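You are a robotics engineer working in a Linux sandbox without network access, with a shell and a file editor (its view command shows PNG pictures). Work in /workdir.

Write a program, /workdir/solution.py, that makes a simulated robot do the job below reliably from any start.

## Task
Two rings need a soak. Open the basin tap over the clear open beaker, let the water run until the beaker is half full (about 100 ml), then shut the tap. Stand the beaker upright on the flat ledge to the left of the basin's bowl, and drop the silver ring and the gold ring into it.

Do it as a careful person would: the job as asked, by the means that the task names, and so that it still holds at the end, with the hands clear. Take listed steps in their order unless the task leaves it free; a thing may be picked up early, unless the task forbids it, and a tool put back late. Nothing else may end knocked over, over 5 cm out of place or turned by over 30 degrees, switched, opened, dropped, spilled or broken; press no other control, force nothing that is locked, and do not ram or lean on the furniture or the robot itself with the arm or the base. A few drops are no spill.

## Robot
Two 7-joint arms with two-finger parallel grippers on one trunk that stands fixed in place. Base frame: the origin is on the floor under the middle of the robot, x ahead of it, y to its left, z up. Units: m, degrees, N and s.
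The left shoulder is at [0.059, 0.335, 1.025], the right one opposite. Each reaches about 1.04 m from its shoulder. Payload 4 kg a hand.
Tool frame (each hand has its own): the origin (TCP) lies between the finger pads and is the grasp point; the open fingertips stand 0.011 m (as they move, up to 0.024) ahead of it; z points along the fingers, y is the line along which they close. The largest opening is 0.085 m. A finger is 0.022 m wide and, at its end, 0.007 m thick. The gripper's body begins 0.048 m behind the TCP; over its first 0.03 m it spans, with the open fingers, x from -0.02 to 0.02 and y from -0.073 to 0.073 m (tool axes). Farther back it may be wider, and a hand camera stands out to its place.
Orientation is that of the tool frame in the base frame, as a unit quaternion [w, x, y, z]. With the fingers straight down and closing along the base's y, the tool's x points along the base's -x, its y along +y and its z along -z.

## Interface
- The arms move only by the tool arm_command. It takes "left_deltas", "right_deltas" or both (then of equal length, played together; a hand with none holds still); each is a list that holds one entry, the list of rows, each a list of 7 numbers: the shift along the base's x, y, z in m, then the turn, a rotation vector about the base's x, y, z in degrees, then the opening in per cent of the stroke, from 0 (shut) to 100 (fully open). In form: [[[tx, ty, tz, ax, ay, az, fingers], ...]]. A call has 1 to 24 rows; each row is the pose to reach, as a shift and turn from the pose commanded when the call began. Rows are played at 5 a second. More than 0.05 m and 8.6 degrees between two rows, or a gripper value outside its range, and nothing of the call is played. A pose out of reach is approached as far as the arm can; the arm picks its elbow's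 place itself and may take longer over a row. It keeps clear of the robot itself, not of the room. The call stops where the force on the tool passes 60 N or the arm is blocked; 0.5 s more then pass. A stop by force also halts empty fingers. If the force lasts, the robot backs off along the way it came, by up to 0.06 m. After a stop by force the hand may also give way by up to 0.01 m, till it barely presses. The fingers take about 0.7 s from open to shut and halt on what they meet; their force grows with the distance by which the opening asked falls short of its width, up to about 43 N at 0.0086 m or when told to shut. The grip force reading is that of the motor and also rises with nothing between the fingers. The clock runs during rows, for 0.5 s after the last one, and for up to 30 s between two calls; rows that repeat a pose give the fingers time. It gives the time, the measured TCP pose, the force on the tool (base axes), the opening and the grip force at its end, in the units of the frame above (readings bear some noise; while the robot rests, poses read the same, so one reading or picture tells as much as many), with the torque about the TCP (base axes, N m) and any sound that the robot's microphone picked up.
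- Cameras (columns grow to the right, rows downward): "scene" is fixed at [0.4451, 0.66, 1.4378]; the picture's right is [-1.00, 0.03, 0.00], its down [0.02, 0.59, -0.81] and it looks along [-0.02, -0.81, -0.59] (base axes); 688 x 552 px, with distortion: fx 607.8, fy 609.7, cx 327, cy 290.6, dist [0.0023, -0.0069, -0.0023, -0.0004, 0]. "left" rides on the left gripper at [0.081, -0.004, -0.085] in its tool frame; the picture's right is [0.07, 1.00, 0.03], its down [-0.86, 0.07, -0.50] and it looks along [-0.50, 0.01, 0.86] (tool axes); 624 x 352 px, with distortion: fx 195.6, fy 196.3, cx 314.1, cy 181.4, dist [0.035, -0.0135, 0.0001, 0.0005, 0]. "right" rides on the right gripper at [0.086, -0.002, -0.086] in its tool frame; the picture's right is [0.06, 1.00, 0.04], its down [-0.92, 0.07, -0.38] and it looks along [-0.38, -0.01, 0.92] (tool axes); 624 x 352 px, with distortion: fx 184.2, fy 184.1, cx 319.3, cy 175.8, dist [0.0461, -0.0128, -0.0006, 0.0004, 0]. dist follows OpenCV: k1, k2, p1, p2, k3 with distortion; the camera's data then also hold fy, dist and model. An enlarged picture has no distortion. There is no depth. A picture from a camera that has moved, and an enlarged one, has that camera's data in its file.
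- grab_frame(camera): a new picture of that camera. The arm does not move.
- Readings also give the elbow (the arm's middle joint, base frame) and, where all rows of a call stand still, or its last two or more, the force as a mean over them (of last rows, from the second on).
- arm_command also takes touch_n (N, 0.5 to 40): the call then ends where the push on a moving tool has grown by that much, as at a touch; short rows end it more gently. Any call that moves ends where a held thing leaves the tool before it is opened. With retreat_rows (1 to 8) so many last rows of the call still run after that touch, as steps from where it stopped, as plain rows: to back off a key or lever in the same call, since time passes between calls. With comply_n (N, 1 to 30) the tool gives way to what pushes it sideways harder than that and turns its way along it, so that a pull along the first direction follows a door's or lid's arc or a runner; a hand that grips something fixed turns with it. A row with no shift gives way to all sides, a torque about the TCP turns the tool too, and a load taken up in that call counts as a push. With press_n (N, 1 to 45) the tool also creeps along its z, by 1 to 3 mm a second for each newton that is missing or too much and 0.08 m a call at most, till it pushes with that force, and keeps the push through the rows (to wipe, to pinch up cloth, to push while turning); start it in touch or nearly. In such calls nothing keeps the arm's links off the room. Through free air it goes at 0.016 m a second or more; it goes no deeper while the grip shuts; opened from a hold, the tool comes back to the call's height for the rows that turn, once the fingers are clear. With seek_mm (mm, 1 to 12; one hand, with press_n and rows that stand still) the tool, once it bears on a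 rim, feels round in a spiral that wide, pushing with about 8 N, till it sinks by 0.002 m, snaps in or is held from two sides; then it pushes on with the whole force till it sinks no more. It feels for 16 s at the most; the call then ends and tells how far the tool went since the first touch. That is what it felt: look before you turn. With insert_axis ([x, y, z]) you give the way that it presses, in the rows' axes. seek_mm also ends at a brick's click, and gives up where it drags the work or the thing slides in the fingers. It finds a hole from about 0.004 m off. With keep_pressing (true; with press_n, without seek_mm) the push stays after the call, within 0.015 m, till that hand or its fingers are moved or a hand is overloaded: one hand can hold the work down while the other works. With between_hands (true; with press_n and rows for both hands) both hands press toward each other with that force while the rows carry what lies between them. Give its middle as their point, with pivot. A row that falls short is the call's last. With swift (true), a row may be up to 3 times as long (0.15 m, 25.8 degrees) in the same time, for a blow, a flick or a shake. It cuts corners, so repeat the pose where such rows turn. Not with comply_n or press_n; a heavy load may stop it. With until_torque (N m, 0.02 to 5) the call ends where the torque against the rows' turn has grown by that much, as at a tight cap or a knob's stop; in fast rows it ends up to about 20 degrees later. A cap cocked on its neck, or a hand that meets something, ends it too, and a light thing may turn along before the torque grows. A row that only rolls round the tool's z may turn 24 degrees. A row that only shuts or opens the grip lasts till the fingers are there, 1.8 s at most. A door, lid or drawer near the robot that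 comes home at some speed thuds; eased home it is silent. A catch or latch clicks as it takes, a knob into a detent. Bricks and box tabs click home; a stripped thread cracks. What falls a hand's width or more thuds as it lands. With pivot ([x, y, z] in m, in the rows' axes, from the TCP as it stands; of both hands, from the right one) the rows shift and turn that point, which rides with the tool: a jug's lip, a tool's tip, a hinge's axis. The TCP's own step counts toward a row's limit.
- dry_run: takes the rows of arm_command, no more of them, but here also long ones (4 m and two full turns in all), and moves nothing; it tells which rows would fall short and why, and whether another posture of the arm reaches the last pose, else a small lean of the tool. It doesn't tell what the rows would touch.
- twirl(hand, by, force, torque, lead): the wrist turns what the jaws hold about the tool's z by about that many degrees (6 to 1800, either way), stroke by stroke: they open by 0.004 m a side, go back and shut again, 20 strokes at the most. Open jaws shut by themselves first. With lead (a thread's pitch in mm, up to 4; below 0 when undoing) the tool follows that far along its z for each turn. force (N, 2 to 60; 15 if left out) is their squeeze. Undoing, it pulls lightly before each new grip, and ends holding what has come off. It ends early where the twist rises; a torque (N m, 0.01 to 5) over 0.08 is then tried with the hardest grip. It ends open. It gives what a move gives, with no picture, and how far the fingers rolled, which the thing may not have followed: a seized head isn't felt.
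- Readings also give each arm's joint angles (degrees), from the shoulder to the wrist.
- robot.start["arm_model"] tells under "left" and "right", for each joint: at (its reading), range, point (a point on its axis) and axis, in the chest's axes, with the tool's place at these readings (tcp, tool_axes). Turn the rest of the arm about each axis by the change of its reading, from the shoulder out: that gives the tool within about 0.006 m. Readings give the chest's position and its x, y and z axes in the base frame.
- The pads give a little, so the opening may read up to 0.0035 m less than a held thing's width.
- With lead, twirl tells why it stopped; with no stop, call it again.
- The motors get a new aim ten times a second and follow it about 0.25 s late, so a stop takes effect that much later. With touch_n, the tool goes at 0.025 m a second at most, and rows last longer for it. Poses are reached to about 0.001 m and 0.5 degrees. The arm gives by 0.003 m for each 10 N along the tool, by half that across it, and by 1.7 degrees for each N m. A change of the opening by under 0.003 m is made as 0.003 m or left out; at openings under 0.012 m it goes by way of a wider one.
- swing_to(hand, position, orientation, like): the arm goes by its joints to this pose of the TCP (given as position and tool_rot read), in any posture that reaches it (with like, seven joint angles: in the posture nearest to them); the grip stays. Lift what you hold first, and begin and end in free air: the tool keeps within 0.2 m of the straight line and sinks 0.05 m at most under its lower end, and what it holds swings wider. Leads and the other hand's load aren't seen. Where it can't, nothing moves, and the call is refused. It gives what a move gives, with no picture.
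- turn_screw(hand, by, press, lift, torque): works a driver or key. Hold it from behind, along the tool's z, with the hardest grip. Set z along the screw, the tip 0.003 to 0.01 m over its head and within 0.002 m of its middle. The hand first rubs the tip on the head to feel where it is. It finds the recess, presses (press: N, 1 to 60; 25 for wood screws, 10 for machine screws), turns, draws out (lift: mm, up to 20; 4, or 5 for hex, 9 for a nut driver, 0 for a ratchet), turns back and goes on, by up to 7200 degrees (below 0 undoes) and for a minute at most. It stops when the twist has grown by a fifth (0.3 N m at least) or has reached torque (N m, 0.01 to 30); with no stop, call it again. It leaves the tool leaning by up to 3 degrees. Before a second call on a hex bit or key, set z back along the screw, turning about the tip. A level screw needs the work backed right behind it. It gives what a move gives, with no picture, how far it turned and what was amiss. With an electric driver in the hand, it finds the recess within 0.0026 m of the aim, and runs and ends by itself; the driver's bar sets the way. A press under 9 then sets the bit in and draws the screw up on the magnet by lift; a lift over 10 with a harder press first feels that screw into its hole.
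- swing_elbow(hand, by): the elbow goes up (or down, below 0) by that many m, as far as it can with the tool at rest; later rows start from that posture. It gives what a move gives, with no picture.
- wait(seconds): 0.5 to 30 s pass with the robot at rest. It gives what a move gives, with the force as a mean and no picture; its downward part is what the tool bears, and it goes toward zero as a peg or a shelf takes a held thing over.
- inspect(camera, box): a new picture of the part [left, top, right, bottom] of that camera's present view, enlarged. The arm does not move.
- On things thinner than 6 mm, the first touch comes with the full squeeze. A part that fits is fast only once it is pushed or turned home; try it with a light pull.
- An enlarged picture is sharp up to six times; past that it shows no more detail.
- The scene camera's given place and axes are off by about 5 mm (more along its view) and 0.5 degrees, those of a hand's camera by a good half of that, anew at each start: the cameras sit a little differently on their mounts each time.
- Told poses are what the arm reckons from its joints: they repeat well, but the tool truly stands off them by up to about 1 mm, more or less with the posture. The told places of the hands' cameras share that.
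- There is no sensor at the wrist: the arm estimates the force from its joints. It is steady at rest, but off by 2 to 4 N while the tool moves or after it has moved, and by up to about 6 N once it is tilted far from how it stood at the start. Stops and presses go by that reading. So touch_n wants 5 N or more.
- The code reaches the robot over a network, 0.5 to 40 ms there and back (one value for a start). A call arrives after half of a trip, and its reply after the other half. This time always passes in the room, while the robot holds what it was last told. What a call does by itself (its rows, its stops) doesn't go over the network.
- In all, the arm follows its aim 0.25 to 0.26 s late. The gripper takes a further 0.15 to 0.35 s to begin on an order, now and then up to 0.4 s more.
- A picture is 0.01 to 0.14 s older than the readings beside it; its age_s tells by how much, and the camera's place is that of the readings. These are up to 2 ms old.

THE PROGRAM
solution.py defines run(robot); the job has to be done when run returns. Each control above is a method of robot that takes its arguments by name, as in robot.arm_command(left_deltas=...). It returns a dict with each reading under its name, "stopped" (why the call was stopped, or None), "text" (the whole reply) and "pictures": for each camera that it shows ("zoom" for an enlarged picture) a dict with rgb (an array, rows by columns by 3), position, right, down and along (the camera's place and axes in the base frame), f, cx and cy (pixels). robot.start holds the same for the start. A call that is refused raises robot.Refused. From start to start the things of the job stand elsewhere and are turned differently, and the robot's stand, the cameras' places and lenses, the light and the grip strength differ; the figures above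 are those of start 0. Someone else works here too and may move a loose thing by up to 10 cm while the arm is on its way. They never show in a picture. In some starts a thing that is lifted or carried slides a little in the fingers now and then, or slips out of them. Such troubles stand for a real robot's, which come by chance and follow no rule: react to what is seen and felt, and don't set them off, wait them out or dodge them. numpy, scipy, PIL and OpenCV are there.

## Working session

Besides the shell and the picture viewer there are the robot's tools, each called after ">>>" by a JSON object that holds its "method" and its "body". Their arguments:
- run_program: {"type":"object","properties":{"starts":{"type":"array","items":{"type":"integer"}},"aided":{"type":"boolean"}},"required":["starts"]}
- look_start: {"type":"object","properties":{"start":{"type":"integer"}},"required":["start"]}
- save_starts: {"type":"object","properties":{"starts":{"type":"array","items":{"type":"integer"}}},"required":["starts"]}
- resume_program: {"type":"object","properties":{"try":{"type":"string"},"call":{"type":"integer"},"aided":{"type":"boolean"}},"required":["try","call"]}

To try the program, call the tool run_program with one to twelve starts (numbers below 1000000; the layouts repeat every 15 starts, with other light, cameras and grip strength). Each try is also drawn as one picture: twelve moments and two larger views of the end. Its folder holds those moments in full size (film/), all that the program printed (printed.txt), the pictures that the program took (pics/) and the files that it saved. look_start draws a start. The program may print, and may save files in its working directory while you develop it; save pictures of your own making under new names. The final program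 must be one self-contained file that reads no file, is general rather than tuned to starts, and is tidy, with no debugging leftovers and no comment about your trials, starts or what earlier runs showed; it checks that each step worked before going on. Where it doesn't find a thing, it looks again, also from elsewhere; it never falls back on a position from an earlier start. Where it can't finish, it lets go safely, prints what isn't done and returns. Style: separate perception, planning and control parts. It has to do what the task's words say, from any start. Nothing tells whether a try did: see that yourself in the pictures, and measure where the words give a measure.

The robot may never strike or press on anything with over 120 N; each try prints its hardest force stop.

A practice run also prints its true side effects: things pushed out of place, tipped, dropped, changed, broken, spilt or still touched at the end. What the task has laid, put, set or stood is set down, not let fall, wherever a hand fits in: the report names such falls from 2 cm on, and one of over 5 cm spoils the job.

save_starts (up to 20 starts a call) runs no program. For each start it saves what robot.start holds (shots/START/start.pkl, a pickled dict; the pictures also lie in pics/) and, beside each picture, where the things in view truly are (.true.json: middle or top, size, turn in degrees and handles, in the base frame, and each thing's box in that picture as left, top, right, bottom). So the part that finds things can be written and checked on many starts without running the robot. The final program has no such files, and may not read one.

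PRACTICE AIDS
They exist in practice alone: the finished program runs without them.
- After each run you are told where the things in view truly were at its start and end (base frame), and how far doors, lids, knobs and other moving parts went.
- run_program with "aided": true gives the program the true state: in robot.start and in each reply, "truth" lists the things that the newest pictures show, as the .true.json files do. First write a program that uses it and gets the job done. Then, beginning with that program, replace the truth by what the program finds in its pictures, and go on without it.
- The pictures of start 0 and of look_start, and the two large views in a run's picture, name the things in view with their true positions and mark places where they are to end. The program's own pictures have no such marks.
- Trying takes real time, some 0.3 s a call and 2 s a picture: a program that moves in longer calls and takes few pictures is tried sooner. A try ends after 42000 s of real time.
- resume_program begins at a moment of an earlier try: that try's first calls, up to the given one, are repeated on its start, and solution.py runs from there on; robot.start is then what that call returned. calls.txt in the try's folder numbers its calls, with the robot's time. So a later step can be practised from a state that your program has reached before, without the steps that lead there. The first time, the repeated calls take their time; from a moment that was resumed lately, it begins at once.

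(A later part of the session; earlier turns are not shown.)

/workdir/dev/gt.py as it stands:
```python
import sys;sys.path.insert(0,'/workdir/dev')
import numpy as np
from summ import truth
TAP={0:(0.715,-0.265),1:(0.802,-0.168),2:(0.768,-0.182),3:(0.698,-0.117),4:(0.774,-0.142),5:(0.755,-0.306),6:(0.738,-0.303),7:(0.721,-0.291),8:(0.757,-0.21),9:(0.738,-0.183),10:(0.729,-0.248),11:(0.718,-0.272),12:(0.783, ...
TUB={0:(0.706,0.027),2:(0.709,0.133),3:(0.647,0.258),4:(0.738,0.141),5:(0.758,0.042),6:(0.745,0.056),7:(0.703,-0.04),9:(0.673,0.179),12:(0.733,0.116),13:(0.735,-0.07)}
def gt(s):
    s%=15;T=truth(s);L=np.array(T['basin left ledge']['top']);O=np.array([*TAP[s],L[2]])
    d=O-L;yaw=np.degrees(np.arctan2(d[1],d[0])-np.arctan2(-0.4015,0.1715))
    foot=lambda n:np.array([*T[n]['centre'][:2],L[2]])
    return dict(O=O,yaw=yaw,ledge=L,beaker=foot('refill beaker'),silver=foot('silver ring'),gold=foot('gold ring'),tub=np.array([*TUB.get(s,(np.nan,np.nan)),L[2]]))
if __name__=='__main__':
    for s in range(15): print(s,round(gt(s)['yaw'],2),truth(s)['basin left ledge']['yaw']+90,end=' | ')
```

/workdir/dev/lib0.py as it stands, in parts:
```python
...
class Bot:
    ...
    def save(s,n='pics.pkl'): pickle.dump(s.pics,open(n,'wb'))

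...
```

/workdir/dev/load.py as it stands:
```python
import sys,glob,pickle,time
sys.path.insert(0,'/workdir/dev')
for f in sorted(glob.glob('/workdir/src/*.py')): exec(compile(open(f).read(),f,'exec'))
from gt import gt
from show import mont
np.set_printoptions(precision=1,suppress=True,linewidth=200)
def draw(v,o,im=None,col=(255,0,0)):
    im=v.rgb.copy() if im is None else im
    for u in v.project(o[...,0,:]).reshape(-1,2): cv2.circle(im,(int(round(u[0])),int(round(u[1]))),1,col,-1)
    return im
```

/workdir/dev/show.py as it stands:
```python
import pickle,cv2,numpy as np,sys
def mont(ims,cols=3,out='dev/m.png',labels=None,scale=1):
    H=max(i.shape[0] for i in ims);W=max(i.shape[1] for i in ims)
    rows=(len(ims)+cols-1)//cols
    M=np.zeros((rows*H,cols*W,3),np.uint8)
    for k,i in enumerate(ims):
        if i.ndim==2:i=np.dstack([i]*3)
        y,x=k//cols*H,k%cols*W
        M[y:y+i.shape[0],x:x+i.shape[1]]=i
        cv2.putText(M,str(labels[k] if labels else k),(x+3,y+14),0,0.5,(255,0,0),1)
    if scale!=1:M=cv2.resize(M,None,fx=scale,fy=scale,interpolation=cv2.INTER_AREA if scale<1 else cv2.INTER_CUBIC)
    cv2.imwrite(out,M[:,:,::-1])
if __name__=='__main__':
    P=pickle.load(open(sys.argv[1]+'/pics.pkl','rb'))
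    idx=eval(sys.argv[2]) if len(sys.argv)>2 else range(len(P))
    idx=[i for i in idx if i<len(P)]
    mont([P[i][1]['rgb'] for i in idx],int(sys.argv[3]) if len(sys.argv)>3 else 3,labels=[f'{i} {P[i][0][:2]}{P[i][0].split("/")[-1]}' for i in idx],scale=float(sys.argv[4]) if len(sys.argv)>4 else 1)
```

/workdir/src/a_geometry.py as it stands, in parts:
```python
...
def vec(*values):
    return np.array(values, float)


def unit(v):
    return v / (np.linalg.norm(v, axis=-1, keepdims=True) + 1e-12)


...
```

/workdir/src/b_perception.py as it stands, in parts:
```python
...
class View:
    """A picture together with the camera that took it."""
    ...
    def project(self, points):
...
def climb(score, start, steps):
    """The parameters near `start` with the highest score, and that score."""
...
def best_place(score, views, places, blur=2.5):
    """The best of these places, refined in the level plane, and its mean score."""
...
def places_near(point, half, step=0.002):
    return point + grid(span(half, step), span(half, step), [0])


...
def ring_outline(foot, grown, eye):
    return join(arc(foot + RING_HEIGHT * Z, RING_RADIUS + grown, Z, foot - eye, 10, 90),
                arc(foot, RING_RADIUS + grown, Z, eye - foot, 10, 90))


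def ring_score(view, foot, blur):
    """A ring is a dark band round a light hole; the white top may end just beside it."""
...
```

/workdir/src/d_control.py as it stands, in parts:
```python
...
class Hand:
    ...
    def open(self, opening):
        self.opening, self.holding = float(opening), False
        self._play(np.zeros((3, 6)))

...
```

```bash
cd /workdir && ls runs/015_start42 runs/015_start42/film; ls runs/015_start42/pics/*.png | tail -22 | xargs -n1 basename | tr '\n' ' '; echo; for s in 41 45; do echo == $s;  awk '{printf "%s:%s:%s ", $1,$2,substr($4,1,3)}' runs/015_start$s/calls.txt | cut -c1-3500; echo;  ls runs/015_start$s/pics/*.png | tail -32 | xargs -n1 basename | tr '\n' ' '; echo; done; sed -n 640,915p solution.py
```

```text
runs/015_start42:
calls.txt
film
film.png
pics
printed.txt
solution.py

runs/015_start42/film:
00_0s.png
01_29s.png
02_43s.png
03_61s.png
04_79s.png
05_96s.png
06_107s.png
07_133s.png
08_157s.png
09_184s.png
10_206s.png
11_241s.png
143_zoom.png 145_zoom.png 146_zoom.png 151_zoom.png 155_zoom.png 157_zoom.png 158_left.png 159_right.png 163_zoom.png 165_zoom.png 173_zoom.png 179_zoom.png 181_zoom.png 182_left.png 183_right.png 186_zoom.png 189_zoom.png 196_zoom.png 199_zoom.png 200_zoom.png 204_zoom.png 209_zoom.png 
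== 41
1:10.7:swi 2:22.6:swi 3:23.7:arm 4:23.7:ins 5:25.1:arm 6:25.1:ins 7:26.7:arm 8:26.7:ins 9:28.8:arm 10:28.8:ins 11:31.7:arm 12:31.7:ins 13:33.2:arm 14:33.2:ins 15:35.9:arm 16:35.9:gra 17:35.9:gra 18:37.8:arm 19:38.5:arm 20:38.5:ins 21:41.3:arm 22:41.3:ins 23:43.3:arm 24:43.3:ins 25:46.0:arm 26:48.0:arm 27:48.9:arm 28:48.9:ins 29:51.8:arm 30:51.8:ins 31:57.2:arm 32:57.2:ins 33:60.5:arm 34:60.5:ins 35:63.0:arm 36:63.0:ins 37:63.3:ins 38:67.7:arm 39:67.7:ins 40:70.7:arm 41:72.6:arm 42:74.5:arm 43:76.2:arm 44:77.3:arm 45:78.3:wai 46:78.3:ins 47:79.7:wai 48:79.7:ins 49:81.2:wai 50:81.2:ins 51:82.6:wai 52:82.6:ins 53:84.1:wai 54:84.1:ins 55:85.5:wai 56:85.5:ins 57:86.9:wai 58:86.9:ins 59:88.3:wai 60:88.3:ins 61:89.8:wai 62:89.8:ins 63:91.2:wai 64:91.2:ins 65:92.7:wai 66:92.7:ins 67:94.0:wai 68:94.0:ins 69:95.4:wai 70:95.4:ins 71:96.8:wai 72:96.8:ins 73:98.2:wai 74:98.2:ins 75:99.6:wai 76:99.6:ins 77:101.0:wai 78:101.0:ins 79:103.7:arm 80:103.7:ins 81:105.0:arm 82:108.5:wai 83:108.6:ins 84:111.1:arm 85:113.6:arm 86:114.5:arm 87:116.2:arm 88:119.9:arm 89:119.9:ins 90:125.5:arm 91:125.5:ins 92:128.9:arm 93:128.9:ins 94:134.6:arm 95:135.5:arm 96:135.5:ins 97:137.0:arm 98:137.0:ins 99:138.8:arm 100:141.5:arm 101:143.2:arm 102:144.8:arm 103:146.7:arm 104:148.8:arm 105:148.8:ins 106:151.1:arm 107:151.1:ins 108:152.8:arm 109:152.8:ins 110:153.3:gra 111:153.3:gra 112:155.3:arm 113:157.4:arm 114:157.4:ins 115:160.2:arm 116:160.2:ins 117:161.2:arm 118:162.1:arm 119:165.6:arm 120:166.3:arm 121:168.0:arm 122:169.7:arm 123:173.2:arm 124:175.1:arm 125:177.2:arm 126:177.2:ins 127:179.1:arm 128:179.1:ins 129:179.6:gra 130:179.6:gra 131:181.6:arm 132:185.9:arm 133:185.9:ins 134:188.7:arm 135:188.7:ins 136:189.7:arm 137:193.0:arm 138:193.7:arm 139:195.9:arm 140:198.4:arm 141:199.2:arm 142:199.2:ins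 143:202.0:arm 144:202.0:ins 145:202.0:ins 146:203.5:arm 147:205.0:arm 148:206.9:arm 149:206.9:ins 150:208.4:arm 151:210.3:arm 152:214.6:arm 153:214.6:ins 154:216.4:arm 155:216.4:ins 156:217.0:gra 157:217.0:gra 158:219.0:arm 159:220.9:arm 160:220.9:ins 161:223.7:arm 162:223.7:ins 163:224.7:arm 164:227.9:arm 165:228.6:arm 166:230.8:arm 167:233.3:arm 168:234.0:arm 169:234.0:ins 170:237.7:arm 171:237.7:ins 172:237.7:ins 173:239.3:arm 174:240.6:arm 175:242.5:arm 176:242.5:ins 177:244.0:arm 178:245.9:arm 179:248.0:arm 180:248.7:arm 181:248.7:ins 

108_zoom.png 111_zoom.png 114_zoom.png 117_zoom.png 125_zoom.png 127_zoom.png 130_zoom.png 131_left.png 132_right.png 135_zoom.png 137_zoom.png 149_zoom.png 152_zoom.png 153_left.png 154_right.png 157_zoom.png 160_zoom.png 168_zoom.png 170_zoom.png 171_zoom.png 175_zoom.png 180_zoom.png 182_zoom.png 183_left.png 184_right.png 187_zoom.png 190_zoom.png 197_zoom.png 200_zoom.png 201_zoom.png 205_zoom.png 210_zoom.png 
== 45
1:11.9:swi 2:23.6:swi 3:24.7:arm 4:24.7:ins 5:26.1:arm 6:26.1:ins 7:27.6:arm 8:27.6:ins 9:29.7:arm 10:29.8:ins 11:32.6:arm 12:32.7:ins 13:34.2:arm 14:34.2:ins 15:36.8:arm 16:36.8:gra 17:36.9:gra 18:38.8:arm 19:39.5:arm 20:39.5:ins 21:41.7:arm 22:41.7:ins 23:43.6:arm 24:43.7:ins 25:44.5:arm 26:47.0:arm 27:49.2:arm 28:50.1:arm 29:50.1:ins 30:51.6:arm 31:51.6:ins 32:56.4:arm 33:56.4:ins 34:59.7:arm 35:59.7:ins 36:62.2:arm 37:62.2:ins 38:62.7:ins 39:67.0:arm 40:67.0:ins 41:70.0:arm 42:71.9:arm 43:73.8:arm 44:75.3:arm 45:76.4:arm 46:77.4:wai 47:77.4:ins 48:78.9:wai 49:78.9:ins 50:80.3:wai 51:80.3:ins 52:81.7:wai 53:81.7:ins 54:83.3:wai 55:83.3:ins 56:84.7:wai 57:84.7:ins 58:86.2:wai 59:86.2:ins 60:87.7:wai 61:87.7:ins 62:89.1:wai 63:89.1:ins 64:90.5:wai 65:90.5:ins 66:92.0:wai 67:92.0:ins 68:93.4:wai 69:93.4:ins 70:94.9:wai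 71:94.9:ins 72:96.3:wai 73:96.3:ins 74:97.8:wai 75:97.8:ins 76:99.2:wai 77:99.2:ins 78:100.6:wai 79:100.6:ins 80:103.1:arm 81:103.1:ins 82:104.3:arm 83:107.8:wai 84:107.8:ins 85:110.4:arm 86:112.9:arm 87:113.8:arm 88:115.5:arm 89:119.2:arm 90:119.2:ins 91:124.8:arm 92:124.8:ins 93:128.2:arm 94:128.2:ins 95:133.3:arm 96:133.3:ins 97:135.0:arm 98:135.1:ins 99:136.8:arm 100:139.7:arm 101:141.4:arm 102:142.9:arm 103:144.8:arm 104:146.7:arm 105:146.7:ins 106:148.9:arm 107:148.9:ins 108:150.8:arm 109:150.8:ins 110:151.3:gra 111:151.4:gra 112:153.3:arm 113:154.6:arm 114:154.6:ins 115:157.4:arm 116:157.4:ins 117:160.5:arm 118:162.4:arm 119:163.7:arm 120:163.7:ins 121:165.7:arm 122:165.7:ins 123:166.2:gra 124:166.3:gra 125:168.2:arm 126:169.2:arm 127:169.2:ins 128:172.0:arm 129:172.0:ins 130:173.0:arm 131:176.5:arm 132:177.2:arm 133:179.4:arm 134:181.9:arm 135:182.6:arm 136:182.6:ins 137:185.2:arm 138:185.2:ins 139:185.2:ins 140:186.7:arm 141:188.2:arm 142:190.1:arm 143:190.1:ins 144:191.7:arm 145:193.6:arm 146:194.9:arm 147:194.9:ins 148:196.8:arm 149:196.8:ins 150:197.4:gra 151:197.5:gra 152:199.4:arm 153:202.5:arm 154:202.5:ins 155:205.3:arm 156:205.3:ins 157:206.3:arm 158:209.6:arm 159:210.2:arm 160:212.0:arm 161:214.5:arm 162:215.3:arm 163:215.3:ins 164:218.2:arm 165:218.2:ins 166:218.2:ins 167:219.7:arm 168:221.2:arm 169:223.1:arm 170:223.1:ins 171:224.6:arm 172:226.5:arm 173:229.6:arm 174:230.3:arm 175:230.4:ins 

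109_zoom.png 111_zoom.png 114_zoom.png 116_zoom.png 124_zoom.png 127_zoom.png 129_zoom.png 130_left.png 131_right.png 134_zoom.png 137_zoom.png 141_zoom.png 143_zoom.png 144_left.png 146_right.png 149_zoom.png 151_zoom.png 159_zoom.png 161_zoom.png 162_zoom.png 167_zoom.png 171_zoom.png 174_zoom.png 175_left.png 176_right.png 179_zoom.png 181_zoom.png 189_zoom.png 191_zoom.png 192_zoom.png 197_zoom.png 202_zoom.png 
def way_to_beaker(grasp):
    """Poses that bring the open hand from above the rim to either side of the beaker."""
    return [grasp.backed(0.075).shifted(0.045 * Z), grasp.backed(0.045), grasp]


def plan_beaker_heading(scene, foot):
    """The best heading for the right hand at a beaker standing on `foot`, and its merit."""
    grip = BeakerGrip.planned()

    def merit(heading):
        high, near, grasp = way_to_beaker(grip.tool_for(foot, heading))
        lifted, lane, over_bowl = way_to_spout(scene, grip, foot, heading)[:3]
        coming = scene.merit("right", [high] + near.poses_to(grasp, 3), STROKE, "beaker")
        going = scene.merit("right", lifted.poses_to(lane, 4) + lane.poses_to(over_bowl, 5),
                            2 * BEAKER_RIM_RADIUS, "beaker")
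        return min(coming, going) - 5e-5 * abs(heading - scene.yaw - 55)

    options = [(heading, merit(heading)) for heading in scene.yaw + np.arange(-5, 100, 10)]
    return max(options, key=lambda option: option[1])


def plan_ring_grasp(scene, metal):
    """The pose with the open fingertips on the top at either side of the ring, and its merit."""
    def option(heading, lean):
        # A leaning finger reaches the top with one corner only, so it takes the ring near that.
        aside = np.interp(abs(lean), [0, 15, 30, 45], [0, 0.004, 0.0085, 0.011])
        rise = (FINGER_WIDTH / 2 - aside) * abs(np.sin(np.radians(lean)))
        rotation = hand_rotation(scene.yaw + heading, lean)
        pinch = vec(-np.sign(lean) * aside, 0, fingertips_ahead(RING_OPENING))
        grasp = Pose(scene.things[metal] + rise * Z - rotation @ pinch, rotation)
        column = [grasp.shifted(height * Z) for height in (0, 0.04, 0.09, 0.14)]
        cost = 4e-5 * abs(heading) + 3e-4 * abs(lean)
        return grasp, scene.merit("left", column, RING_OPENING, metal) - cost

    options = [option(heading, lean) for heading in span(135, 15) for lean in range(-30, 60, 15)]
    return max(options, key=lambda best: best[1])


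def beaker_in_the_way(scene, metal):
    """Whether the ring can be got at only once the beaker stands elsewhere."""
    merit = plan_ring_grasp(scene, metal)[1]
    if merit > 0:
        return False
    elsewhere = scene.with_beaker_on(plan_beaker_place(scene)[0])
    return plan_ring_grasp(elsewhere, metal)[1] > merit + 0.005


def plan_beaker_place(scene):
    """A foot well within the ledge that leaves both hands room, and the heading for it."""
    def option(offset):
        foot = scene.basin.to_world(offset + LEDGE_MIDDLE)
        gaps = [flat_distance(foot, other) - BODIES[name][0] - BEAKER_RIM_RADIUS
                for name, other in scene.things.items() if name != "beaker"]
        overhang = max(0, *(np.abs(offset[:2]) + BEAKER_RIM_RADIUS - LEDGE_HALF_SIZE))
        heading, merit = plan_beaker_heading(scene, foot)
        later = scene.with_beaker_on(foot)
        merit += sum(plan_ring_grasp(later, metal)[1] for metal in METALS if metal in scene.things)
        merit += 2 * min(gaps + [ROOMY]) - overhang - 0.04 * np.linalg.norm(offset)
        return merit, foot, heading

    offsets = grid(span(0.045, 0.015), span(0.08, 0.02), [0])
    return max(map(option, offsets), key=lambda best: best[0])[1:]


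def plan_lever_grasp(scene):
    """The pose for pinching the lever by its sides, its hinge, and the axis that lifts it."""
    lever = Pose(scene.basin.p, turn(Z, scene.yaw + scene.swivel))
    poses = [Pose(lever.to_world(LEVER_GRIP), hand_rotation(scene.yaw + scene.swivel, tilt))
             for tilt in (40, 45, 50)]
    grasp = min(poses, key=lambda pose: scene.overreach("left", pose)).backed(0.008)
    return grasp, lever.to_world(LEVER_HINGE), lever.r[:, 1]


def plan_ring_release(scene, hand, ring_in_hand):
    """Fingers straight down with the ring over the beaker's mouth, and level with its rim.

    The opened fingers are too wide to go any deeper.
    """
    rim = scene.things["beaker"] + BEAKER_HEIGHT * Z
    pinch = vec(ring_in_hand[0] / 2, 0, fingertips_ahead(2 * RING_RADIUS))
    present = np.degrees(np.arctan2(hand.r[1, 0], hand.r[0, 0]))

    def option(heading):
        rotation = hand_rotation(heading, 0)
        poses = [Pose(rim + height * Z - rotation @ pinch, rotation) for height in (0.018, -0.002)]
        merit = scene.merit("left", poses, RING_RELEASE_OPENING, "beaker")
        return poses, merit - 1e-4 * abs(heading - present)

    return max(map(option, [present, *span(90, 30)]), key=lambda best: best[1])[0]


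# ----------------------------------------------------------------- control

BRISK, STEADY, SLOW, CREEPING = 0.20, 0.08, 0.025, 0.006
ROW_SECONDS, MOST_ROWS = 0.2, 24


class Hand:
    """One arm with its gripper and its camera."""

    def __init__(self, robot, side):
        self.robot, self.side = robot, side
        self.opening, self.holding = STROKE, False
        self._read(robot.start)
        self._first_pose, self._first_view = self.pose, View(robot.start["pictures"][side])
        self._finger_sights, self.camera_correction = [], np.zeros(3)

    def _read(self, reply):
        w, x, y, z = reply[f"{self.side}_tool_rot"]
        rotation = Rotation.from_quat([x, y, z, w]).as_matrix()
        self.pose = Pose(reply[f"{self.side}_position"], rotation)
        self.width, self.time = reply[f"{self.side}_gripper_width"], reply["time_s"]
        if self.holding and not self._fingers_held_apart():
            self.holding = False
            raise Slipped(f"the {self.side} hand lost its hold")
        return reply

    def _fingers_held_apart(self):
        return self.width > self.opening + 0.0018

    def _play(self, rows, **options):
        """Play rows of shift and twist; False if the robot stopped on the way."""
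        played = np.zeros(6)
        for first in range(0, len(rows), MOST_ROWS):
            part = rows[first:first + MOST_ROWS]
            deltas = [(row - played).tolist() + [100 * self.opening / STROKE] for row in part]
            reply = self.robot.arm_command(**{f"{self.side}_deltas": [deltas]}, **options)
            if self._read(reply)["stopped"]:
                return False
            played = part[-1]
        return True

    def _rows_to(self, goal, speed, eased):
        shift, twist = self.pose.way_to(goal)
        turn_rate = min(40.0, 300 * speed)
        seconds = max(np.linalg.norm(shift) / speed, np.linalg.norm(twist) / turn_rate)
        count = 1 + int(seconds / ROW_SECONDS * (np.pi / 2 if eased else 1))
        shares = np.arange(1, count + 1) / count
        if eased:
            shares = (1 - np.cos(np.pi * shares)) / 2
        return shares[:, None] * np.concatenate([shift, twist])

    def _is_at(self, goal):
        shift, twist = self.pose.way_to(goal)
        return np.linalg.norm(shift) < 0.005 and np.linalg.norm(twist) < 3

    def move(self, goal, speed=BRISK):
        """Go straight to a pose through free air."""
        if not self._play(self._rows_to(goal, speed, eased=True)):
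            self.wait(0.5)
            raise Unfinished(f"the {self.side} hand was stopped on its way")
        if not self._is_at(goal):
            self._play(self._rows_to(goal, SLOW, eased=False), touch_n=10)
        if not self._is_at(goal):
            raise Unfinished(f"the {self.side} hand cannot get to where it is needed")

    def feel(self, goal, speed=SLOW, force=7):
        """Go slowly toward a pose; True if the hand touched something on the way."""
        return not self._play(self._rows_to(goal, speed, eased=False), touch_n=force)

    def swing(self, goal, posture):
        """Go to a pose by the joints, so as to arrive in a known posture."""
        x, y, z, w = Rotation.from_matrix(goal.r).as_quat().tolist()
        for rise in (0.0, 0.05, 0.10):
            try:
                self._read(self.robot.swing_to(hand=self.side, orientation=[w, x, y, z],
                                               position=(goal.p + rise * Z).tolist(),
                                               like=list(posture)))
                break
            except self.robot.Refused:
                self.move(self.pose.shifted(0.04 * Z))
        if not self._is_at(goal):
            self.move(goal)

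    def turn_about(self, point, axis, degrees, speed=SLOW):
        """Turn about a hinge, on from the pose last commanded."""
        goal = self.pose.turned_about(point, axis, degrees)
        self._play(self._rows_to(goal, speed, eased=False))

    def open(self, opening):
        self.opening, self.holding = float(opening), False
        self._play(np.zeros((3, 6)))

    def grip(self, opening, widest):
        """Close to `opening`; True if something no wider than `widest` holds the fingers apart."""
        self.open(opening)
        self.holding = self._fingers_held_apart() and self.width < widest
        return self.holding

    def wait(self, seconds):
        """Rest; returns the mean force on the tool."""
        return vec(*self._read(self.robot.wait(seconds=seconds))[f"{self.side}_mean force"])

    def look(self):
        reply = self.robot.grab_frame(camera=self.side)
        return View(reply["pictures"][self.side], self.pose.r @ self.camera_correction)

    def _enlarge(self, point, radius):
        camera = self._first_view
        point = self._first_pose.to_world(self.pose.to_local(point) - self.camera_correction)
        half = radius * camera.focal[0] / max((point - camera.eye) @ camera.axes[2], 0.03)
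        centre = np.clip(camera.project(point), 0, camera.size)
        box = np.clip([centre - half, centre + half], 0, camera.size).astype(int)
        return self.robot.inspect(camera=self.side, box=box.ravel().tolist())["pictures"]["zoom"]

    def look_at(self, point, radius):
        """An enlarged view of what lies within `radius` of a point."""
        return View(self._enlarge(point, radius), self.pose.r @ self.camera_correction)

    def calibrate_camera(self):
        """Take one more view of the open fingers and correct the camera's place by all of them."""
        self._finger_sights.append((View(self._enlarge(self.pose.p, 0.038)), self.pose))
        correction, score = camera_correction(self._finger_sights, self.width)
        if score > FINGERS_SEEN:
            self.camera_correction = correction


# ----------------------------------------------------------------- the job

STEPS = {"fill": "half-filling the beaker", "stand": "standing the beaker on the ledge",
         "silver": "dropping in the silver ring", "gold": "dropping in the gold ring"}
TRIES = 5
TRAVEL_HEIGHT, RING_CARRY_HEIGHT = 0.17, 0.125
BEAKER_SQUEEZE, RING_SQUEEZE, LEVER_SQUEEZE = 0.055, 0.016, 0.0
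FIRST_LIFT, MOST_LIFT, SHUT_LIFT = 3.5, 12.0, -5.0
LEAST_FLOW, SHUTTING_SECONDS, READING_SECONDS = 2.5, 0.4, 1.4


class Job:
    def __init__(self, robot):
        self.robot = robot
        self.left, self.right = Hand(robot, "left"), Hand(robot, "right")
        self.scene = None
        self.tap_views = []
        self.grip, self.leg = None, 0
        self.lever_lift = None
        self.ring_grasp = None
        self.water = 0.0
        self.to_do = set(STEPS)

    def do(self):
        self.survey()
        self.fill_and_stand_beaker()
        for metal in METALS:
            try:
                self.drop_ring(metal)
            except RingMissing as trouble:
                print(f"Going on, although {trouble}.")
        self.go(self.left, LEFT_REST)
        if not self.scene.on_ledge(self.locate_beaker()):
            self.fill_and_stand_beaker()

    def let_go(self):
        """Shut the tap and put down what the hands hold, as far as that can be done."""
        for step in (self.leave_tap, self.put_ring_back, self.set_beaker_down):
            try:
                step()
            except (Unfinished, self.robot.Refused) as trouble:
                print(f"While letting go: {trouble}.")

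    # Finding things

    def survey(self):
        self.locate_basin()
        self.left.swing(self.scene.station("left", *LEFT_ENTRY), LEFT_POSTURE)
        self.right.swing(self.scene.station("right", *RIGHT_ENTRY), RIGHT_POSTURE)
        for hand, lookout in ((self.left, LEFT_LEDGE_LOOKOUTS[0]),
                              (self.right, RIGHT_LEDGE_LOOKOUTS[0])):
            hand.open(STROKE)
            hand.calibrate_camera()
            self.go(hand, lookout)
            hand.calibrate_camera()
        self.locate_tap()
        self.go(self.right, RIGHT_LEDGE_LOOKOUTS[0])
        self.locate_tub()
        self.go(self.left, LEFT_REST)
```

```bash
cd /workdir && python - <<'E'
from PIL import Image, ImageDraw
rows=[('42',['155_zoom','163_zoom','165_zoom','173_zoom','179_zoom','209_zoom']),
      ('41',['127_zoom','135_zoom','137_zoom','149_zoom','160_zoom','205_zoom']),
      ('45',['127_zoom','134_zoom','137_zoom','141_zoom','151_zoom','197_zoom'])]
W=300
M=Image.new('RGB',(W*6,W*3))
for r,(s,ns) in enumerate(rows):
    for c,n in enumerate(ns):
        im=Image.open(f'runs/015_start{s}/pics/{n}.png').convert('RGB'); im.thumbnail((W,W))
        ImageDraw.Draw(im).text((3,3),s+' '+n,fill=(255,0,0))
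        M.paste(im,(c*W,r*W))
M.save('dev/m2.png')
a=Image.open('runs/015_start42/pics/204_zoom.png').convert('RGB');b=Image.open('runs/015_start42/pics/151_zoom.png').convert('RGB')
print(a.size,b.size)
M=Image.new('RGB',(a.width+b.width,max(a.height,b.height)));M.paste(b,(0,0));M.paste(a,(b.width,0));M.save('dev/m3.png')
E
```

```text
(624, 350) (624, 350)
```

View /workdir/dev/m2.png

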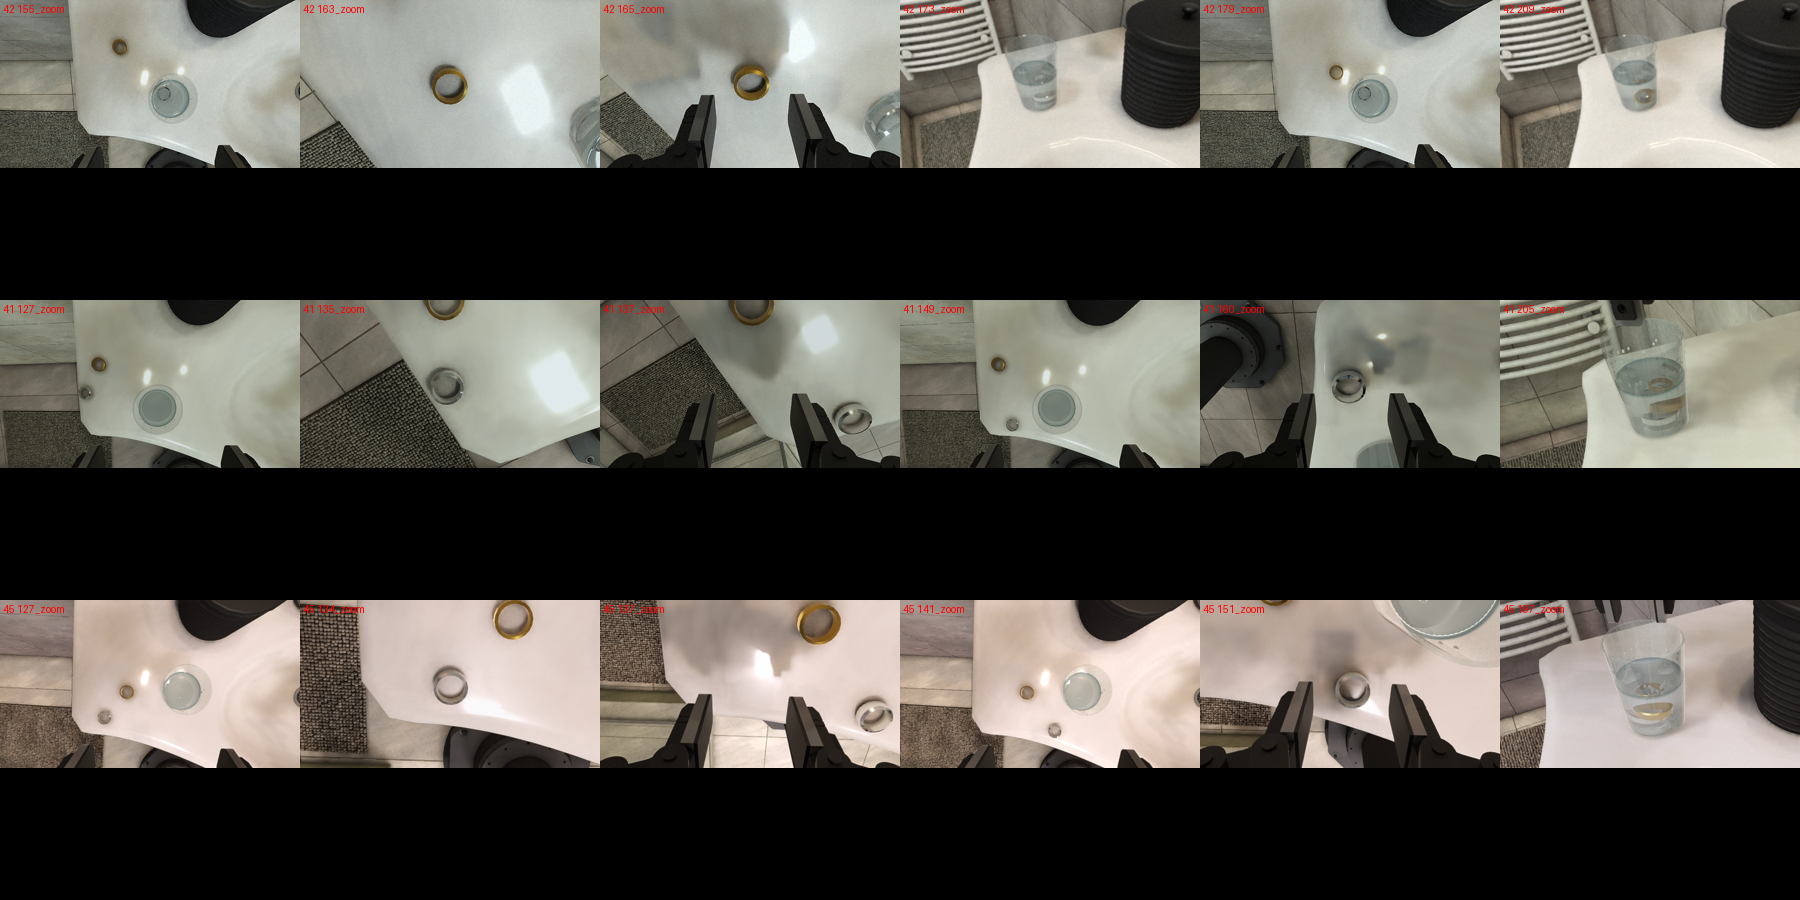

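View /workdir/dev/m3.png

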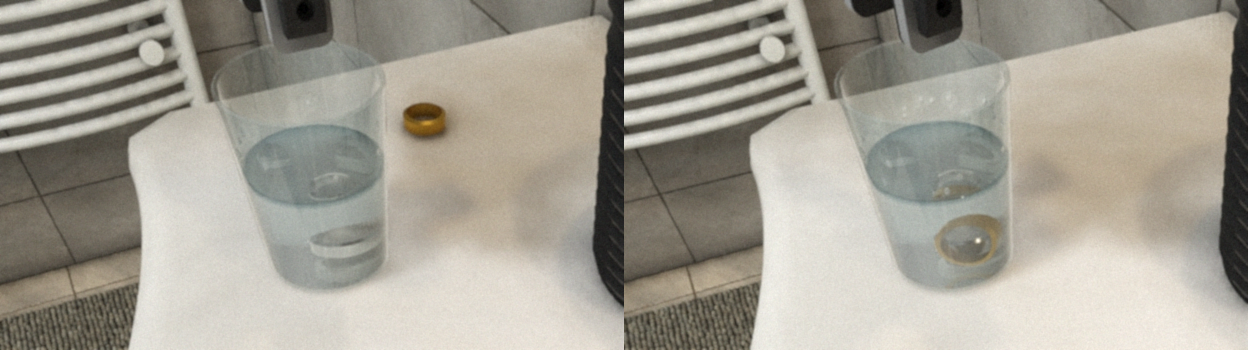

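```bash
cd /workdir && sed -n 356,640p solution.py; cat runs/015_start41/pics/137_zoom.json; cat dev/verify.py
```

```text
                line(tip + near + under, tip - near + under, 6),
                line(rear + near + under, tip + near + under, 14)[4:]) @ rotation.T


def find_tap(views, rough):
    """Exact x, y, z and yaw of the basin and the lever's swivel, and a score."""
    def score(parameters, blur, shifts=0.0, with_lever=True):
        basin, total = basin_pose(parameters), 0.0
        for view in views:
            eye = basin.to_local(view.eye)
            outline = tap_outline(eye)
            if with_lever:
                outline = join(outline, lever_outline(eye, parameters[4]))
            total = total + view.match(basin.to_world(outline) + shifts, blur)
        return total / len(views)

    shifts = grid(*[span(0.024, 0.003)] * 3)
    scores = score(rough, 3, shifts[:, None, None], with_lever=False)
    fits = []
    for shift in shifts[np.argsort(-scores)[:3]]:
        guess = max((vec(*(rough[:3] + shift), rough[3], swivel) for swivel in span(46, 2)),
                    key=lambda parameters: score(parameters, 3))
        guess, _ = climb(lambda p: score(p, 3), guess, [0.002, 0.002, 0.002, 1.0, 1.5])
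        fits.append(climb(lambda p: score(p, 1), guess, [0.001, 0.001, 0.001, 0.5, 0.7]))
    return max(fits, key=lambda fit: fit[1])


def tumbler_outline(foot, axis, height, foot_radius, top_radius, eye):
    """The outer edge of a standing cone as `eye` sees it."""
    top = foot + height * axis
    return join(arc(top, top_radius, axis, top - eye, 14, 90),
                arc(foot, foot_radius, axis, eye - foot, 12, 80),
                tube_sides(foot, top, foot_radius, top_radius, eye, 11))


def tub_score(view, foot, blur):
    def outline(grown):
        return tumbler_outline(foot, Z, TUB_LID_HEIGHT, TUB_FOOT_RADIUS + grown,
                               TUB_RADIUS - 0.002 + grown, view.eye)

    darker = np.clip(view.step(outline(0.008), outline(-0.008)).mean(-1) / 0.7, -1, 1)
    return darker.mean(-1) + 0.5 * view.match(outline(0), blur)


def beaker_score(view, foot, blur, axis=Z):
    """The clear beaker shows by thin edges and by dimming, a little, what lies behind it."""
    def outline(grown):
        return tumbler_outline(foot, axis, BEAKER_HEIGHT, BEAKER_FOOT_RADIUS + grown,
                               BEAKER_RIM_RADIUS + grown, view.eye)

    top = foot + BEAKER_HEIGHT * axis
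    near_rim = arc(top, BEAKER_RIM_RADIUS - BEAKER_WALL / 2, axis, view.eye - top, 14, 90)
    step = view.step(outline(0.003), outline(-0.005))[..., 0]
    dimmed = np.where(np.abs(step) < 0.45, np.clip(step / 0.08, -1, 1), 0)
    return view.match(join(outline(-0.0005), near_rim), blur) + 0.5 * dimmed.mean(-1)


def find_held_beaker(view, tool, foot, axis):
    """Foot and axis of the beaker, which may have slid or swung in the fingers, and a score."""
    def placed(change):
        """`change` is the rim's shift along the tool's axes, in mm, and a swing about the rim."""
        swing = np.radians(change[..., 3:])
        up = unit(np.cos(swing) * axis + np.sin(swing) * np.cross(tool.r[:, 1], axis))
        return foot + 0.001 * change[..., :3] @ tool.r.T + BEAKER_HEIGHT * (axis - up), up

    def outline(change):
        base, up = placed(change)
        top = base + BEAKER_HEIGHT * up
        return join(arc(top, BEAKER_RIM_RADIUS, up, view.eye - top, 40),
                    arc(top, BEAKER_RIM_RADIUS - BEAKER_WALL, up, view.eye - top, 24, 90),
                    arc(base, BEAKER_FOOT_RADIUS, up, view.eye - base, 16, 60),
                    tube_sides(base, top, BEAKER_FOOT_RADIUS, BEAKER_RIM_RADIUS - 0.001,
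                               view.eye, 12))

    def score(change, blur=1):
        fit = view.match(outline(change)[..., in_view, :, :], blur)
        return fit - 0.007 * np.abs(change[..., 3])

    in_view = view.shows(view.project(outline(np.zeros(4))[:, 0]))
    changes = grid(span(21, 1), [0], span(12, 1), span(12, 3))
    scores, guesses = score(changes, 2.5), [np.zeros(4)]
    for _ in range(3):
        guesses.append(changes[scores.argmax()])
        scores[np.linalg.norm(changes - guesses[-1], axis=1) < 5] = -1
    # Of fits that are about equally good, the one that moved least is the likeliest.
    change, value = max((climb(score, guess, np.ones(4)) for guess in guesses),
                        key=lambda fit: fit[1] - 0.006 * np.linalg.norm(fit[0]))
    return *placed(change), value


def water_seen(view, foot, axis):
    """Millilitres in the beaker, by the bluish edge of the surface; None if there is none."""
    heights = np.arange(BEAKER_FLOOR, BEAKER_HEIGHT, 0.00025)
    radii = np.interp(heights, [0, BEAKER_HEIGHT], [BEAKER_FOOT_RADIUS, BEAKER_RIM_RADIUS])
    inner, outer = [arc(foot + heights[:, None] * axis, radii[:, None, None, None] - inset,
                        Z, foot - view.eye, 60, 115)
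                    for inset in (BEAKER_WALL + 0.0008, BEAKER_WALL - 0.0008)]
    step = view.step(inner, outer)
    bluer = np.clip(step[..., 1:].mean(-1) - step[..., 0], -0.15, 0.15).mean(-1)
    if bluer.max() < WATER_SEEN:
        return None
    return (heights[bluer.argmax()] - BEAKER_FLOOR) * BEAKER_ML_PER_METRE


def water_changed(before, after, foot):
    """The share of the water that looks different in the second of two views from one place."""
    points = foot + grid(span(0.018, 0.003), span(0.018, 0.003), np.arange(0.004, 0.045, 0.002))
    change = (after.shade_at(points) - before.shade_at(points)).mean(-1)
    return np.mean(np.abs(change - np.nanmedian(change)) > 0.08)


def ring_outline(foot, grown, eye):
    return join(arc(foot + RING_HEIGHT * Z, RING_RADIUS + grown, Z, foot - eye, 10, 90),
                arc(foot, RING_RADIUS + grown, Z, eye - foot, 10, 90))


def ring_score(view, foot, blur):
    """A ring is a dark band round a light hole; the white top may end just beside it."""
    around, edge, band = [ring_outline(foot, grown, view.eye) for grown in (0.004, -0.0003, -0.003)]
    darkest_white = np.percentile(view.shade[::8, ::8], 85) - 0.8
    white = view.shade_at(around[..., 0, :]).mean(-1) > darkest_white
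    darker = white * np.clip(view.step(around, band).mean(-1) / 0.12, -1, 1)
    hole = arc(foot + RING_HEIGHT / 2 * Z, 0.003, Z, X, 4)
    hollow = (view.shade_at(hole[..., 0, :]).mean(-1) > darkest_white - 0.15).mean(-1)
    bore = arc(foot + RING_HEIGHT * Z, RING_RADIUS - RING_WALL, Z, X, 12)
    roundness = view.match(join(edge, bore), max(blur, 1.5))
    share = white.mean(-1)
    fit = (0.5 + 0.5 * hollow) * 0.7 * darker.mean(-1) + share * roundness
    return fit / np.maximum(share, 0.75)


def ring_metal(view, foot):
    around, band = [ring_outline(foot, grown, view.eye) for grown in (0.004, -0.002)]
    red, _, blue = np.median(view.step(around, band), axis=0)
    return "gold" if blue - red > 0.2 else "silver"


# ---------------------------------------------------------------- planning

METALS = ("silver", "gold")
BODIES = {"tub": (TUB_RADIUS, TUB_HEIGHT), "beaker": (BEAKER_RIM_RADIUS, BEAKER_HEIGHT),
          "silver": (RING_RADIUS, RING_HEIGHT), "gold": (RING_RADIUS, RING_HEIGHT)}

# Stations of the hands in the basin frame: position, heading and tilt.
LEFT_ENTRY = ((-0.22, 0.38, 0.24), 0, 25)
LEFT_REST = ((-0.26, 0.42, 0.32), 0, 25)
LEFT_LEDGE_LOOKOUTS = [((-0.23, 0.38, 0.19), 0, 20), ((-0.20, 0.46, 0.19), -50, 10),
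                       ((-0.24, 0.26, 0.19), 40, 10)]
RIGHT_ENTRY = ((-0.24, 0.02, 0.26), 50, 60)
RIGHT_TAP_LOOKOUTS = [((-0.15, -0.11, 0.09), 50, 70), ((-0.16, 0.0, 0.14), 25, 62),
                      ((-0.18, -0.05, 0.10), 35, 70), ((-0.18, 0.06, 0.15), 15, 60)]
RIGHT_LEDGE_LOOKOUTS = [((-0.24, 0.12, 0.12), 60, 65), ((-0.28, 0.22, 0.14), 50, 60),
                        ((-0.22, 0.14, 0.16), 80, 60)]
WATCHING_HAND_BOX = ((-0.45, -0.20, 0.09), (-0.19, 0.16, 0.28))
KEEP_OUT = {"left": (BACK_SHELF_BOX, CADDY_BOX, WATCHING_HAND_BOX),
            "right": (BACK_SHELF_BOX, CADDY_BOX)}
LEFT_POSTURE = (10, 20, 0, 80, 0, 55, -10)
RIGHT_POSTURE = (-10, 20, -8, 125, 55, -45, -20)

# The beaker's way from the ledge to the spout: its foot and the hand's heading.
CARRY_HEIGHT = 0.018
CARRY_LANE_X = -0.20
WAY_TO_SPOUT = [((CARRY_LANE_X, 0.10, CARRY_HEIGHT), 60), ((-0.19, 0.0, -0.05), 58),
                ((-0.112, 0.0, -0.05), 48)]

BEAKER_GRIP_HEIGHT, BEAKER_GRIP_TILT = 0.052, 70.0
LEVER_GRIP = (-0.070, 0.0, 0.109)
RING_OPENING, RING_RELEASE_OPENING, LEVER_OPENING = 0.042, 0.029, 0.048
ROOMY = 0.02


def hand_rotation(heading, tilt):
    """Fingers that lean from straight down toward `heading`, with the camera on that side."""
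    return turn(Z, heading) @ turn(Y, -tilt) @ np.diag([1.0, -1.0, -1.0])


def fingertips_ahead(opening):
    return np.interp(opening, [0.023, 0.040, 0.060, STROKE], [0.0243, 0.0227, 0.019, 0.011])


def hand_spheres(opening):
    """Spheres (x, y, z, radius in the tool frame) that cover fingers, camera and wrist."""
    half, tip = opening / 2, fingertips_ahead(opening)
    spheres = [(0, 0, -0.090, 0.040), (-0.010, 0, -0.135, 0.056), (0.020, 0, -0.185, 0.070),
               (0, 0, -0.250, 0.050), (0, 0, -WRIST_BEHIND, 0.060), (0.088, 0, -0.100, 0.036)]
    for side in (1, -1):
        spheres += [(0.006, side * (half + 0.004), tip - 0.005, 0.006),
                    (-0.006, side * (half + 0.004), tip - 0.005, 0.006),
                    (0, side * (half + 0.005), tip - 0.022, 0.012),
                    (0, side * (half + 0.011), tip - 0.050, 0.018),
                    (0, side * (half / 4 + 0.041), -0.064, 0.022)]
    return np.array(spheres)


class Scene:
    """What is known of the room: the basin, and the feet of the things on it."""

    def __init__(self, basin, chest):
        self.things = {}
        self.shoulders = {side: vec(*chest) + way for side, way in SHOULDER_FROM_CHEST.items()}
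        self.set_basin(vec(*basin, 0))

    def set_basin(self, parameters):
        self.parameters = parameters
        self.basin, self.yaw, self.swivel = basin_pose(parameters), parameters[3], parameters[4]

    def with_beaker_on(self, foot):
        other = copy.copy(self)
        other.things = {**self.things, "beaker": foot}
        return other

    def ledge(self, step):
        return self.basin.to_world(ledge_places(step))

    def on_ledge(self, foot):
        offset = np.abs(self.basin.to_local(foot) - LEDGE_MIDDLE)[:2]
        return bool(np.all(offset < vec(*LEDGE_HALF_SIZE) - 0.01))

    def overreach(self, side, pose):
        """By how much the wrist would be too near to the shoulder or too far from it."""
        distance = np.linalg.norm(pose.backed(WRIST_BEHIND).p - self.shoulders[side])
        return max(WRIST_REACH[0] - distance, distance - WRIST_REACH[1], 0.0)

    def station(self, side, position, heading, tilt):
        """A pose given in the basin frame, turned a little if the arm needs that."""
        position = self.basin.to_world(position)
        poses = [Pose(position, hand_rotation(self.yaw + heading + extra, tilt))
                 for extra in range(0, 30, 5)]
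        return min(poses, key=lambda pose: self.overreach(side, pose))

    def clearance(self, side, poses, opening, ignore):
        """The least distance between a hand at these poses and what stands on the basin."""
        spheres = hand_spheres(opening)
        centres = np.array([pose.to_world(spheres[:, :3]) for pose in poses])
        local = self.basin.to_local(centres)
        gaps = [WALL_X - local[..., 0]]
        gaps += [np.linalg.norm(local - np.clip(local, *box), axis=-1) for box in KEEP_OUT[side]]
        for name, foot in self.things.items():
            if name != ignore:
                radius, height = BODIES[name]
                gaps.append(np.hypot(np.maximum(flat_distance(centres, foot) - radius, 0),
                                     np.maximum(local[..., 2] - height, 0)))
        return (np.array(gaps) - spheres[:, 3]).min()

    def merit(self, side, poses, opening, ignore):
        return (min(self.clearance(side, poses, opening, ignore), ROOMY)
                - max(self.overreach(side, pose) for pose in poses))


class BeakerGrip:
    """How the beaker sits in the hand: its foot and its axis in the tool frame."""

    def __init__(self, tool, foot, axis=Z):
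        self.foot, self.axis = tool.to_local(foot), axis @ tool.r

    @classmethod
    def planned(cls):
        tool = Pose((-0.002, 0, BEAKER_GRIP_HEIGHT), hand_rotation(0, BEAKER_GRIP_TILT))
        return cls(tool, np.zeros(3))

    def beaker_at(self, tool):
        return tool.to_world(self.foot), tool.r @ self.axis

    def tool_for(self, foot, heading):
        """The pose in which the hand has the beaker upright on `foot`."""
        tilt = np.degrees(np.arctan2(self.axis[0], -self.axis[2]))
        rotation = hand_rotation(heading, np.clip(tilt, 45, 78))
        return Pose(foot - rotation @ self.foot, rotation)


def way_to_spout(scene, grip, foot, heading):
    """Poses that lift the beaker off `foot` and take it, low over the top, under the spout."""
    ahead = turn(Z, heading) @ X
    past_lane = scene.basin.to_local(foot)[0] - CARRY_LANE_X
    back = np.clip(past_lane / max(ahead @ scene.basin.r[:, 0], 0.7), 0.03, 0.18)
    lifted = grip.tool_for(foot + CARRY_HEIGHT * Z, heading)
    way = [lifted, lifted.shifted(-back * ahead)]
    for place, wanted in WAY_TO_SPOUT:
        poses = [grip.tool_for(scene.basin.to_world(place), scene.yaw + wanted + extra)
                 for extra in (0, 5, 10, 15)]
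        way.append(min(poses, key=lambda pose: scene.overreach("right", pose)))
    return way


def way_to_beaker(grasp):
{"position": [0.6691, 0.2107, 0.9682], "right": [-0.626, -0.7787, -0.0419], "down": [-0.7062, 0.5434, 0.4538], "along": [-0.3306, 0.3137, -0.8902], "f": 462.7, "cx": 276.7, "cy": 142.0, "age_s": 0.026}# side view of the beaker after the last ring: picture and an independent level measurement
exec(open('/workdir/dev/load.py').read())
import json,os
ims=[];lab=[]
for d in [d for pre in sys.argv[1:] for d in sorted(glob.glob(f'/workdir/runs/{pre}_start*'),key=lambda d:int(d.split('start')[1]))]:
    Zs=sorted(glob.glob(d+'/pics/*_zoom.json'));V=[]
    for j in Zs[-4:]:
        p=json.load(open(j));p['rgb']=cv2.imread(j[:-4]+'png')[...,::-1].copy();V.append(View(p))
    # the beaker's middle: where the centre rays of the right and left zoom meet
    A=np.zeros((3,3));b=np.zeros(3)
    for v in V[1:3]:
        r=unit(vec(*((v.size/2-v.centre)/v.focal),1)@v.axes);M=np.eye(3)-np.outer(r,r);A+=M;b+=M@v.eye
    v=V[2];r=unit(vec(*((v.size/2-v.centre)/v.focal),1)@v.axes)
    c=v.eye+r*np.arange(.2,.5,.002)[:,None]-.04*Z;f=c[beaker_score(v,c,2.5).argmax()]
    f,s=climb(lambda f:beaker_score(v,f,.8),f,[.002]*3)
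    H=np.arange(.02,.075,.00025);R=np.interp(H,[0,.08],[.0263,.0325])-.0023
    a=[arc(f+(H[:,None]+e)*Z,R[:,None,None,None],Z,f-v.eye,30,60) for e in (-.001,.001)]
    st=v.step(*a);h=H[(st[...,1:].mean(-1)-st[...,0]).mean(-1).argmax()]
    vol=lambda h:np.pi*np.mean((np.interp(np.linspace(.0104,h,50),[0,.08],[.0263,.0325])-.0023)**2)*(h-.0104)
    n=d.split('_')[-1];print(n,'score %.2f level %.1f mm = %.0f%% of capacity'%(s,h*1000,100*vol(h)/vol(.08)),len(Zs),'zooms',open(d+'/printed.txt').read().strip()[-60:] if os.path.exists(d+'/printed.txt') else '')
    ims.append(v.rgb[30:320,192:432]);lab.append(n)
mont(ims,6,labels=lab,scale=.85)
```

```bash
cd /workdir && cat dev/load.py | head -30; cat > dev/fp.py <<'E'
exec(open('/workdir/dev/load.py').read())
import json
def V(p):
    j=json.load(open(p+'.json'));j['rgb']=cv2.imread(p+'.png')[...,::-1].copy();return View(j)
def ray(v): return unit(vec(*((v.size/2-v.centre)/v.focal),1)@v.axes)
d='/workdir/runs/015_start41/pics/'
a,b=V(d+'135_zoom'),V(d+'137_zoom')
A=np.zeros((3,3));B=np.zeros(3)
for v in (a,b):
    r=ray(v);M=np.eye(3)-np.outer(r,r);A+=M;B+=M@v.eye
c=np.linalg.solve(A,B);print(c)
f,s=climb(lambda f:ring_score(a,f,.8),c-.004*Z,[.002]*3);print(f,s)
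for z in (f[2]-.004,f[2],f[2]+.004,c[2]-.004):
    n=vec(c[0],c[1],z)
    g,s=best_place(ring_score,[b],places_near(n,.015,.001));print(z,g-n,s,b.project(g))
im=cv2.resize(b.rgb[...,::-1],None,fx=2,fy=2)
for p in b.project(ring_outline(g,0,b.eye)[:,0]): cv2.circle(im,tuple(int(2*x) for x in p),2,(0,0,255),-1)
cv2.imwrite('/workdir/dev/m2.png',im)
E
python dev/fp.py
```

```text
import sys,glob,pickle,time
sys.path.insert(0,'/workdir/dev')
for f in sorted(glob.glob('/workdir/src/*.py')): exec(compile(open(f).read(),f,'exec'))
from gt import gt
from show import mont
np.set_printoptions(precision=1,suppress=True,linewidth=200)
def draw(v,o,im=None,col=(255,0,0)):
    im=v.rgb.copy() if im is None else im
    for u in v.project(o[...,0,:]).reshape(-1,2): cv2.circle(im,(int(round(u[0])),int(round(u[1]))),1,col,-1)
    return im
[0.6 0.3 0.8]
[0.6 0.3 0.8] 1.2637193801985647
0.8265291267205955 [ 0. -0.  0.] 0.9544833610839727 [341.6 124.2]
0.8305291267205955 [ 0. -0.  0.] 0.946025922114041 [341.7 124.2]
0.8345291267205955 [ 0. -0.  0.] 0.9217291544816963 [341.1 123.7]
0.8298512139535057 [ 0. -0.  0.] 0.9484854845678927 [341.7 124.2]
```

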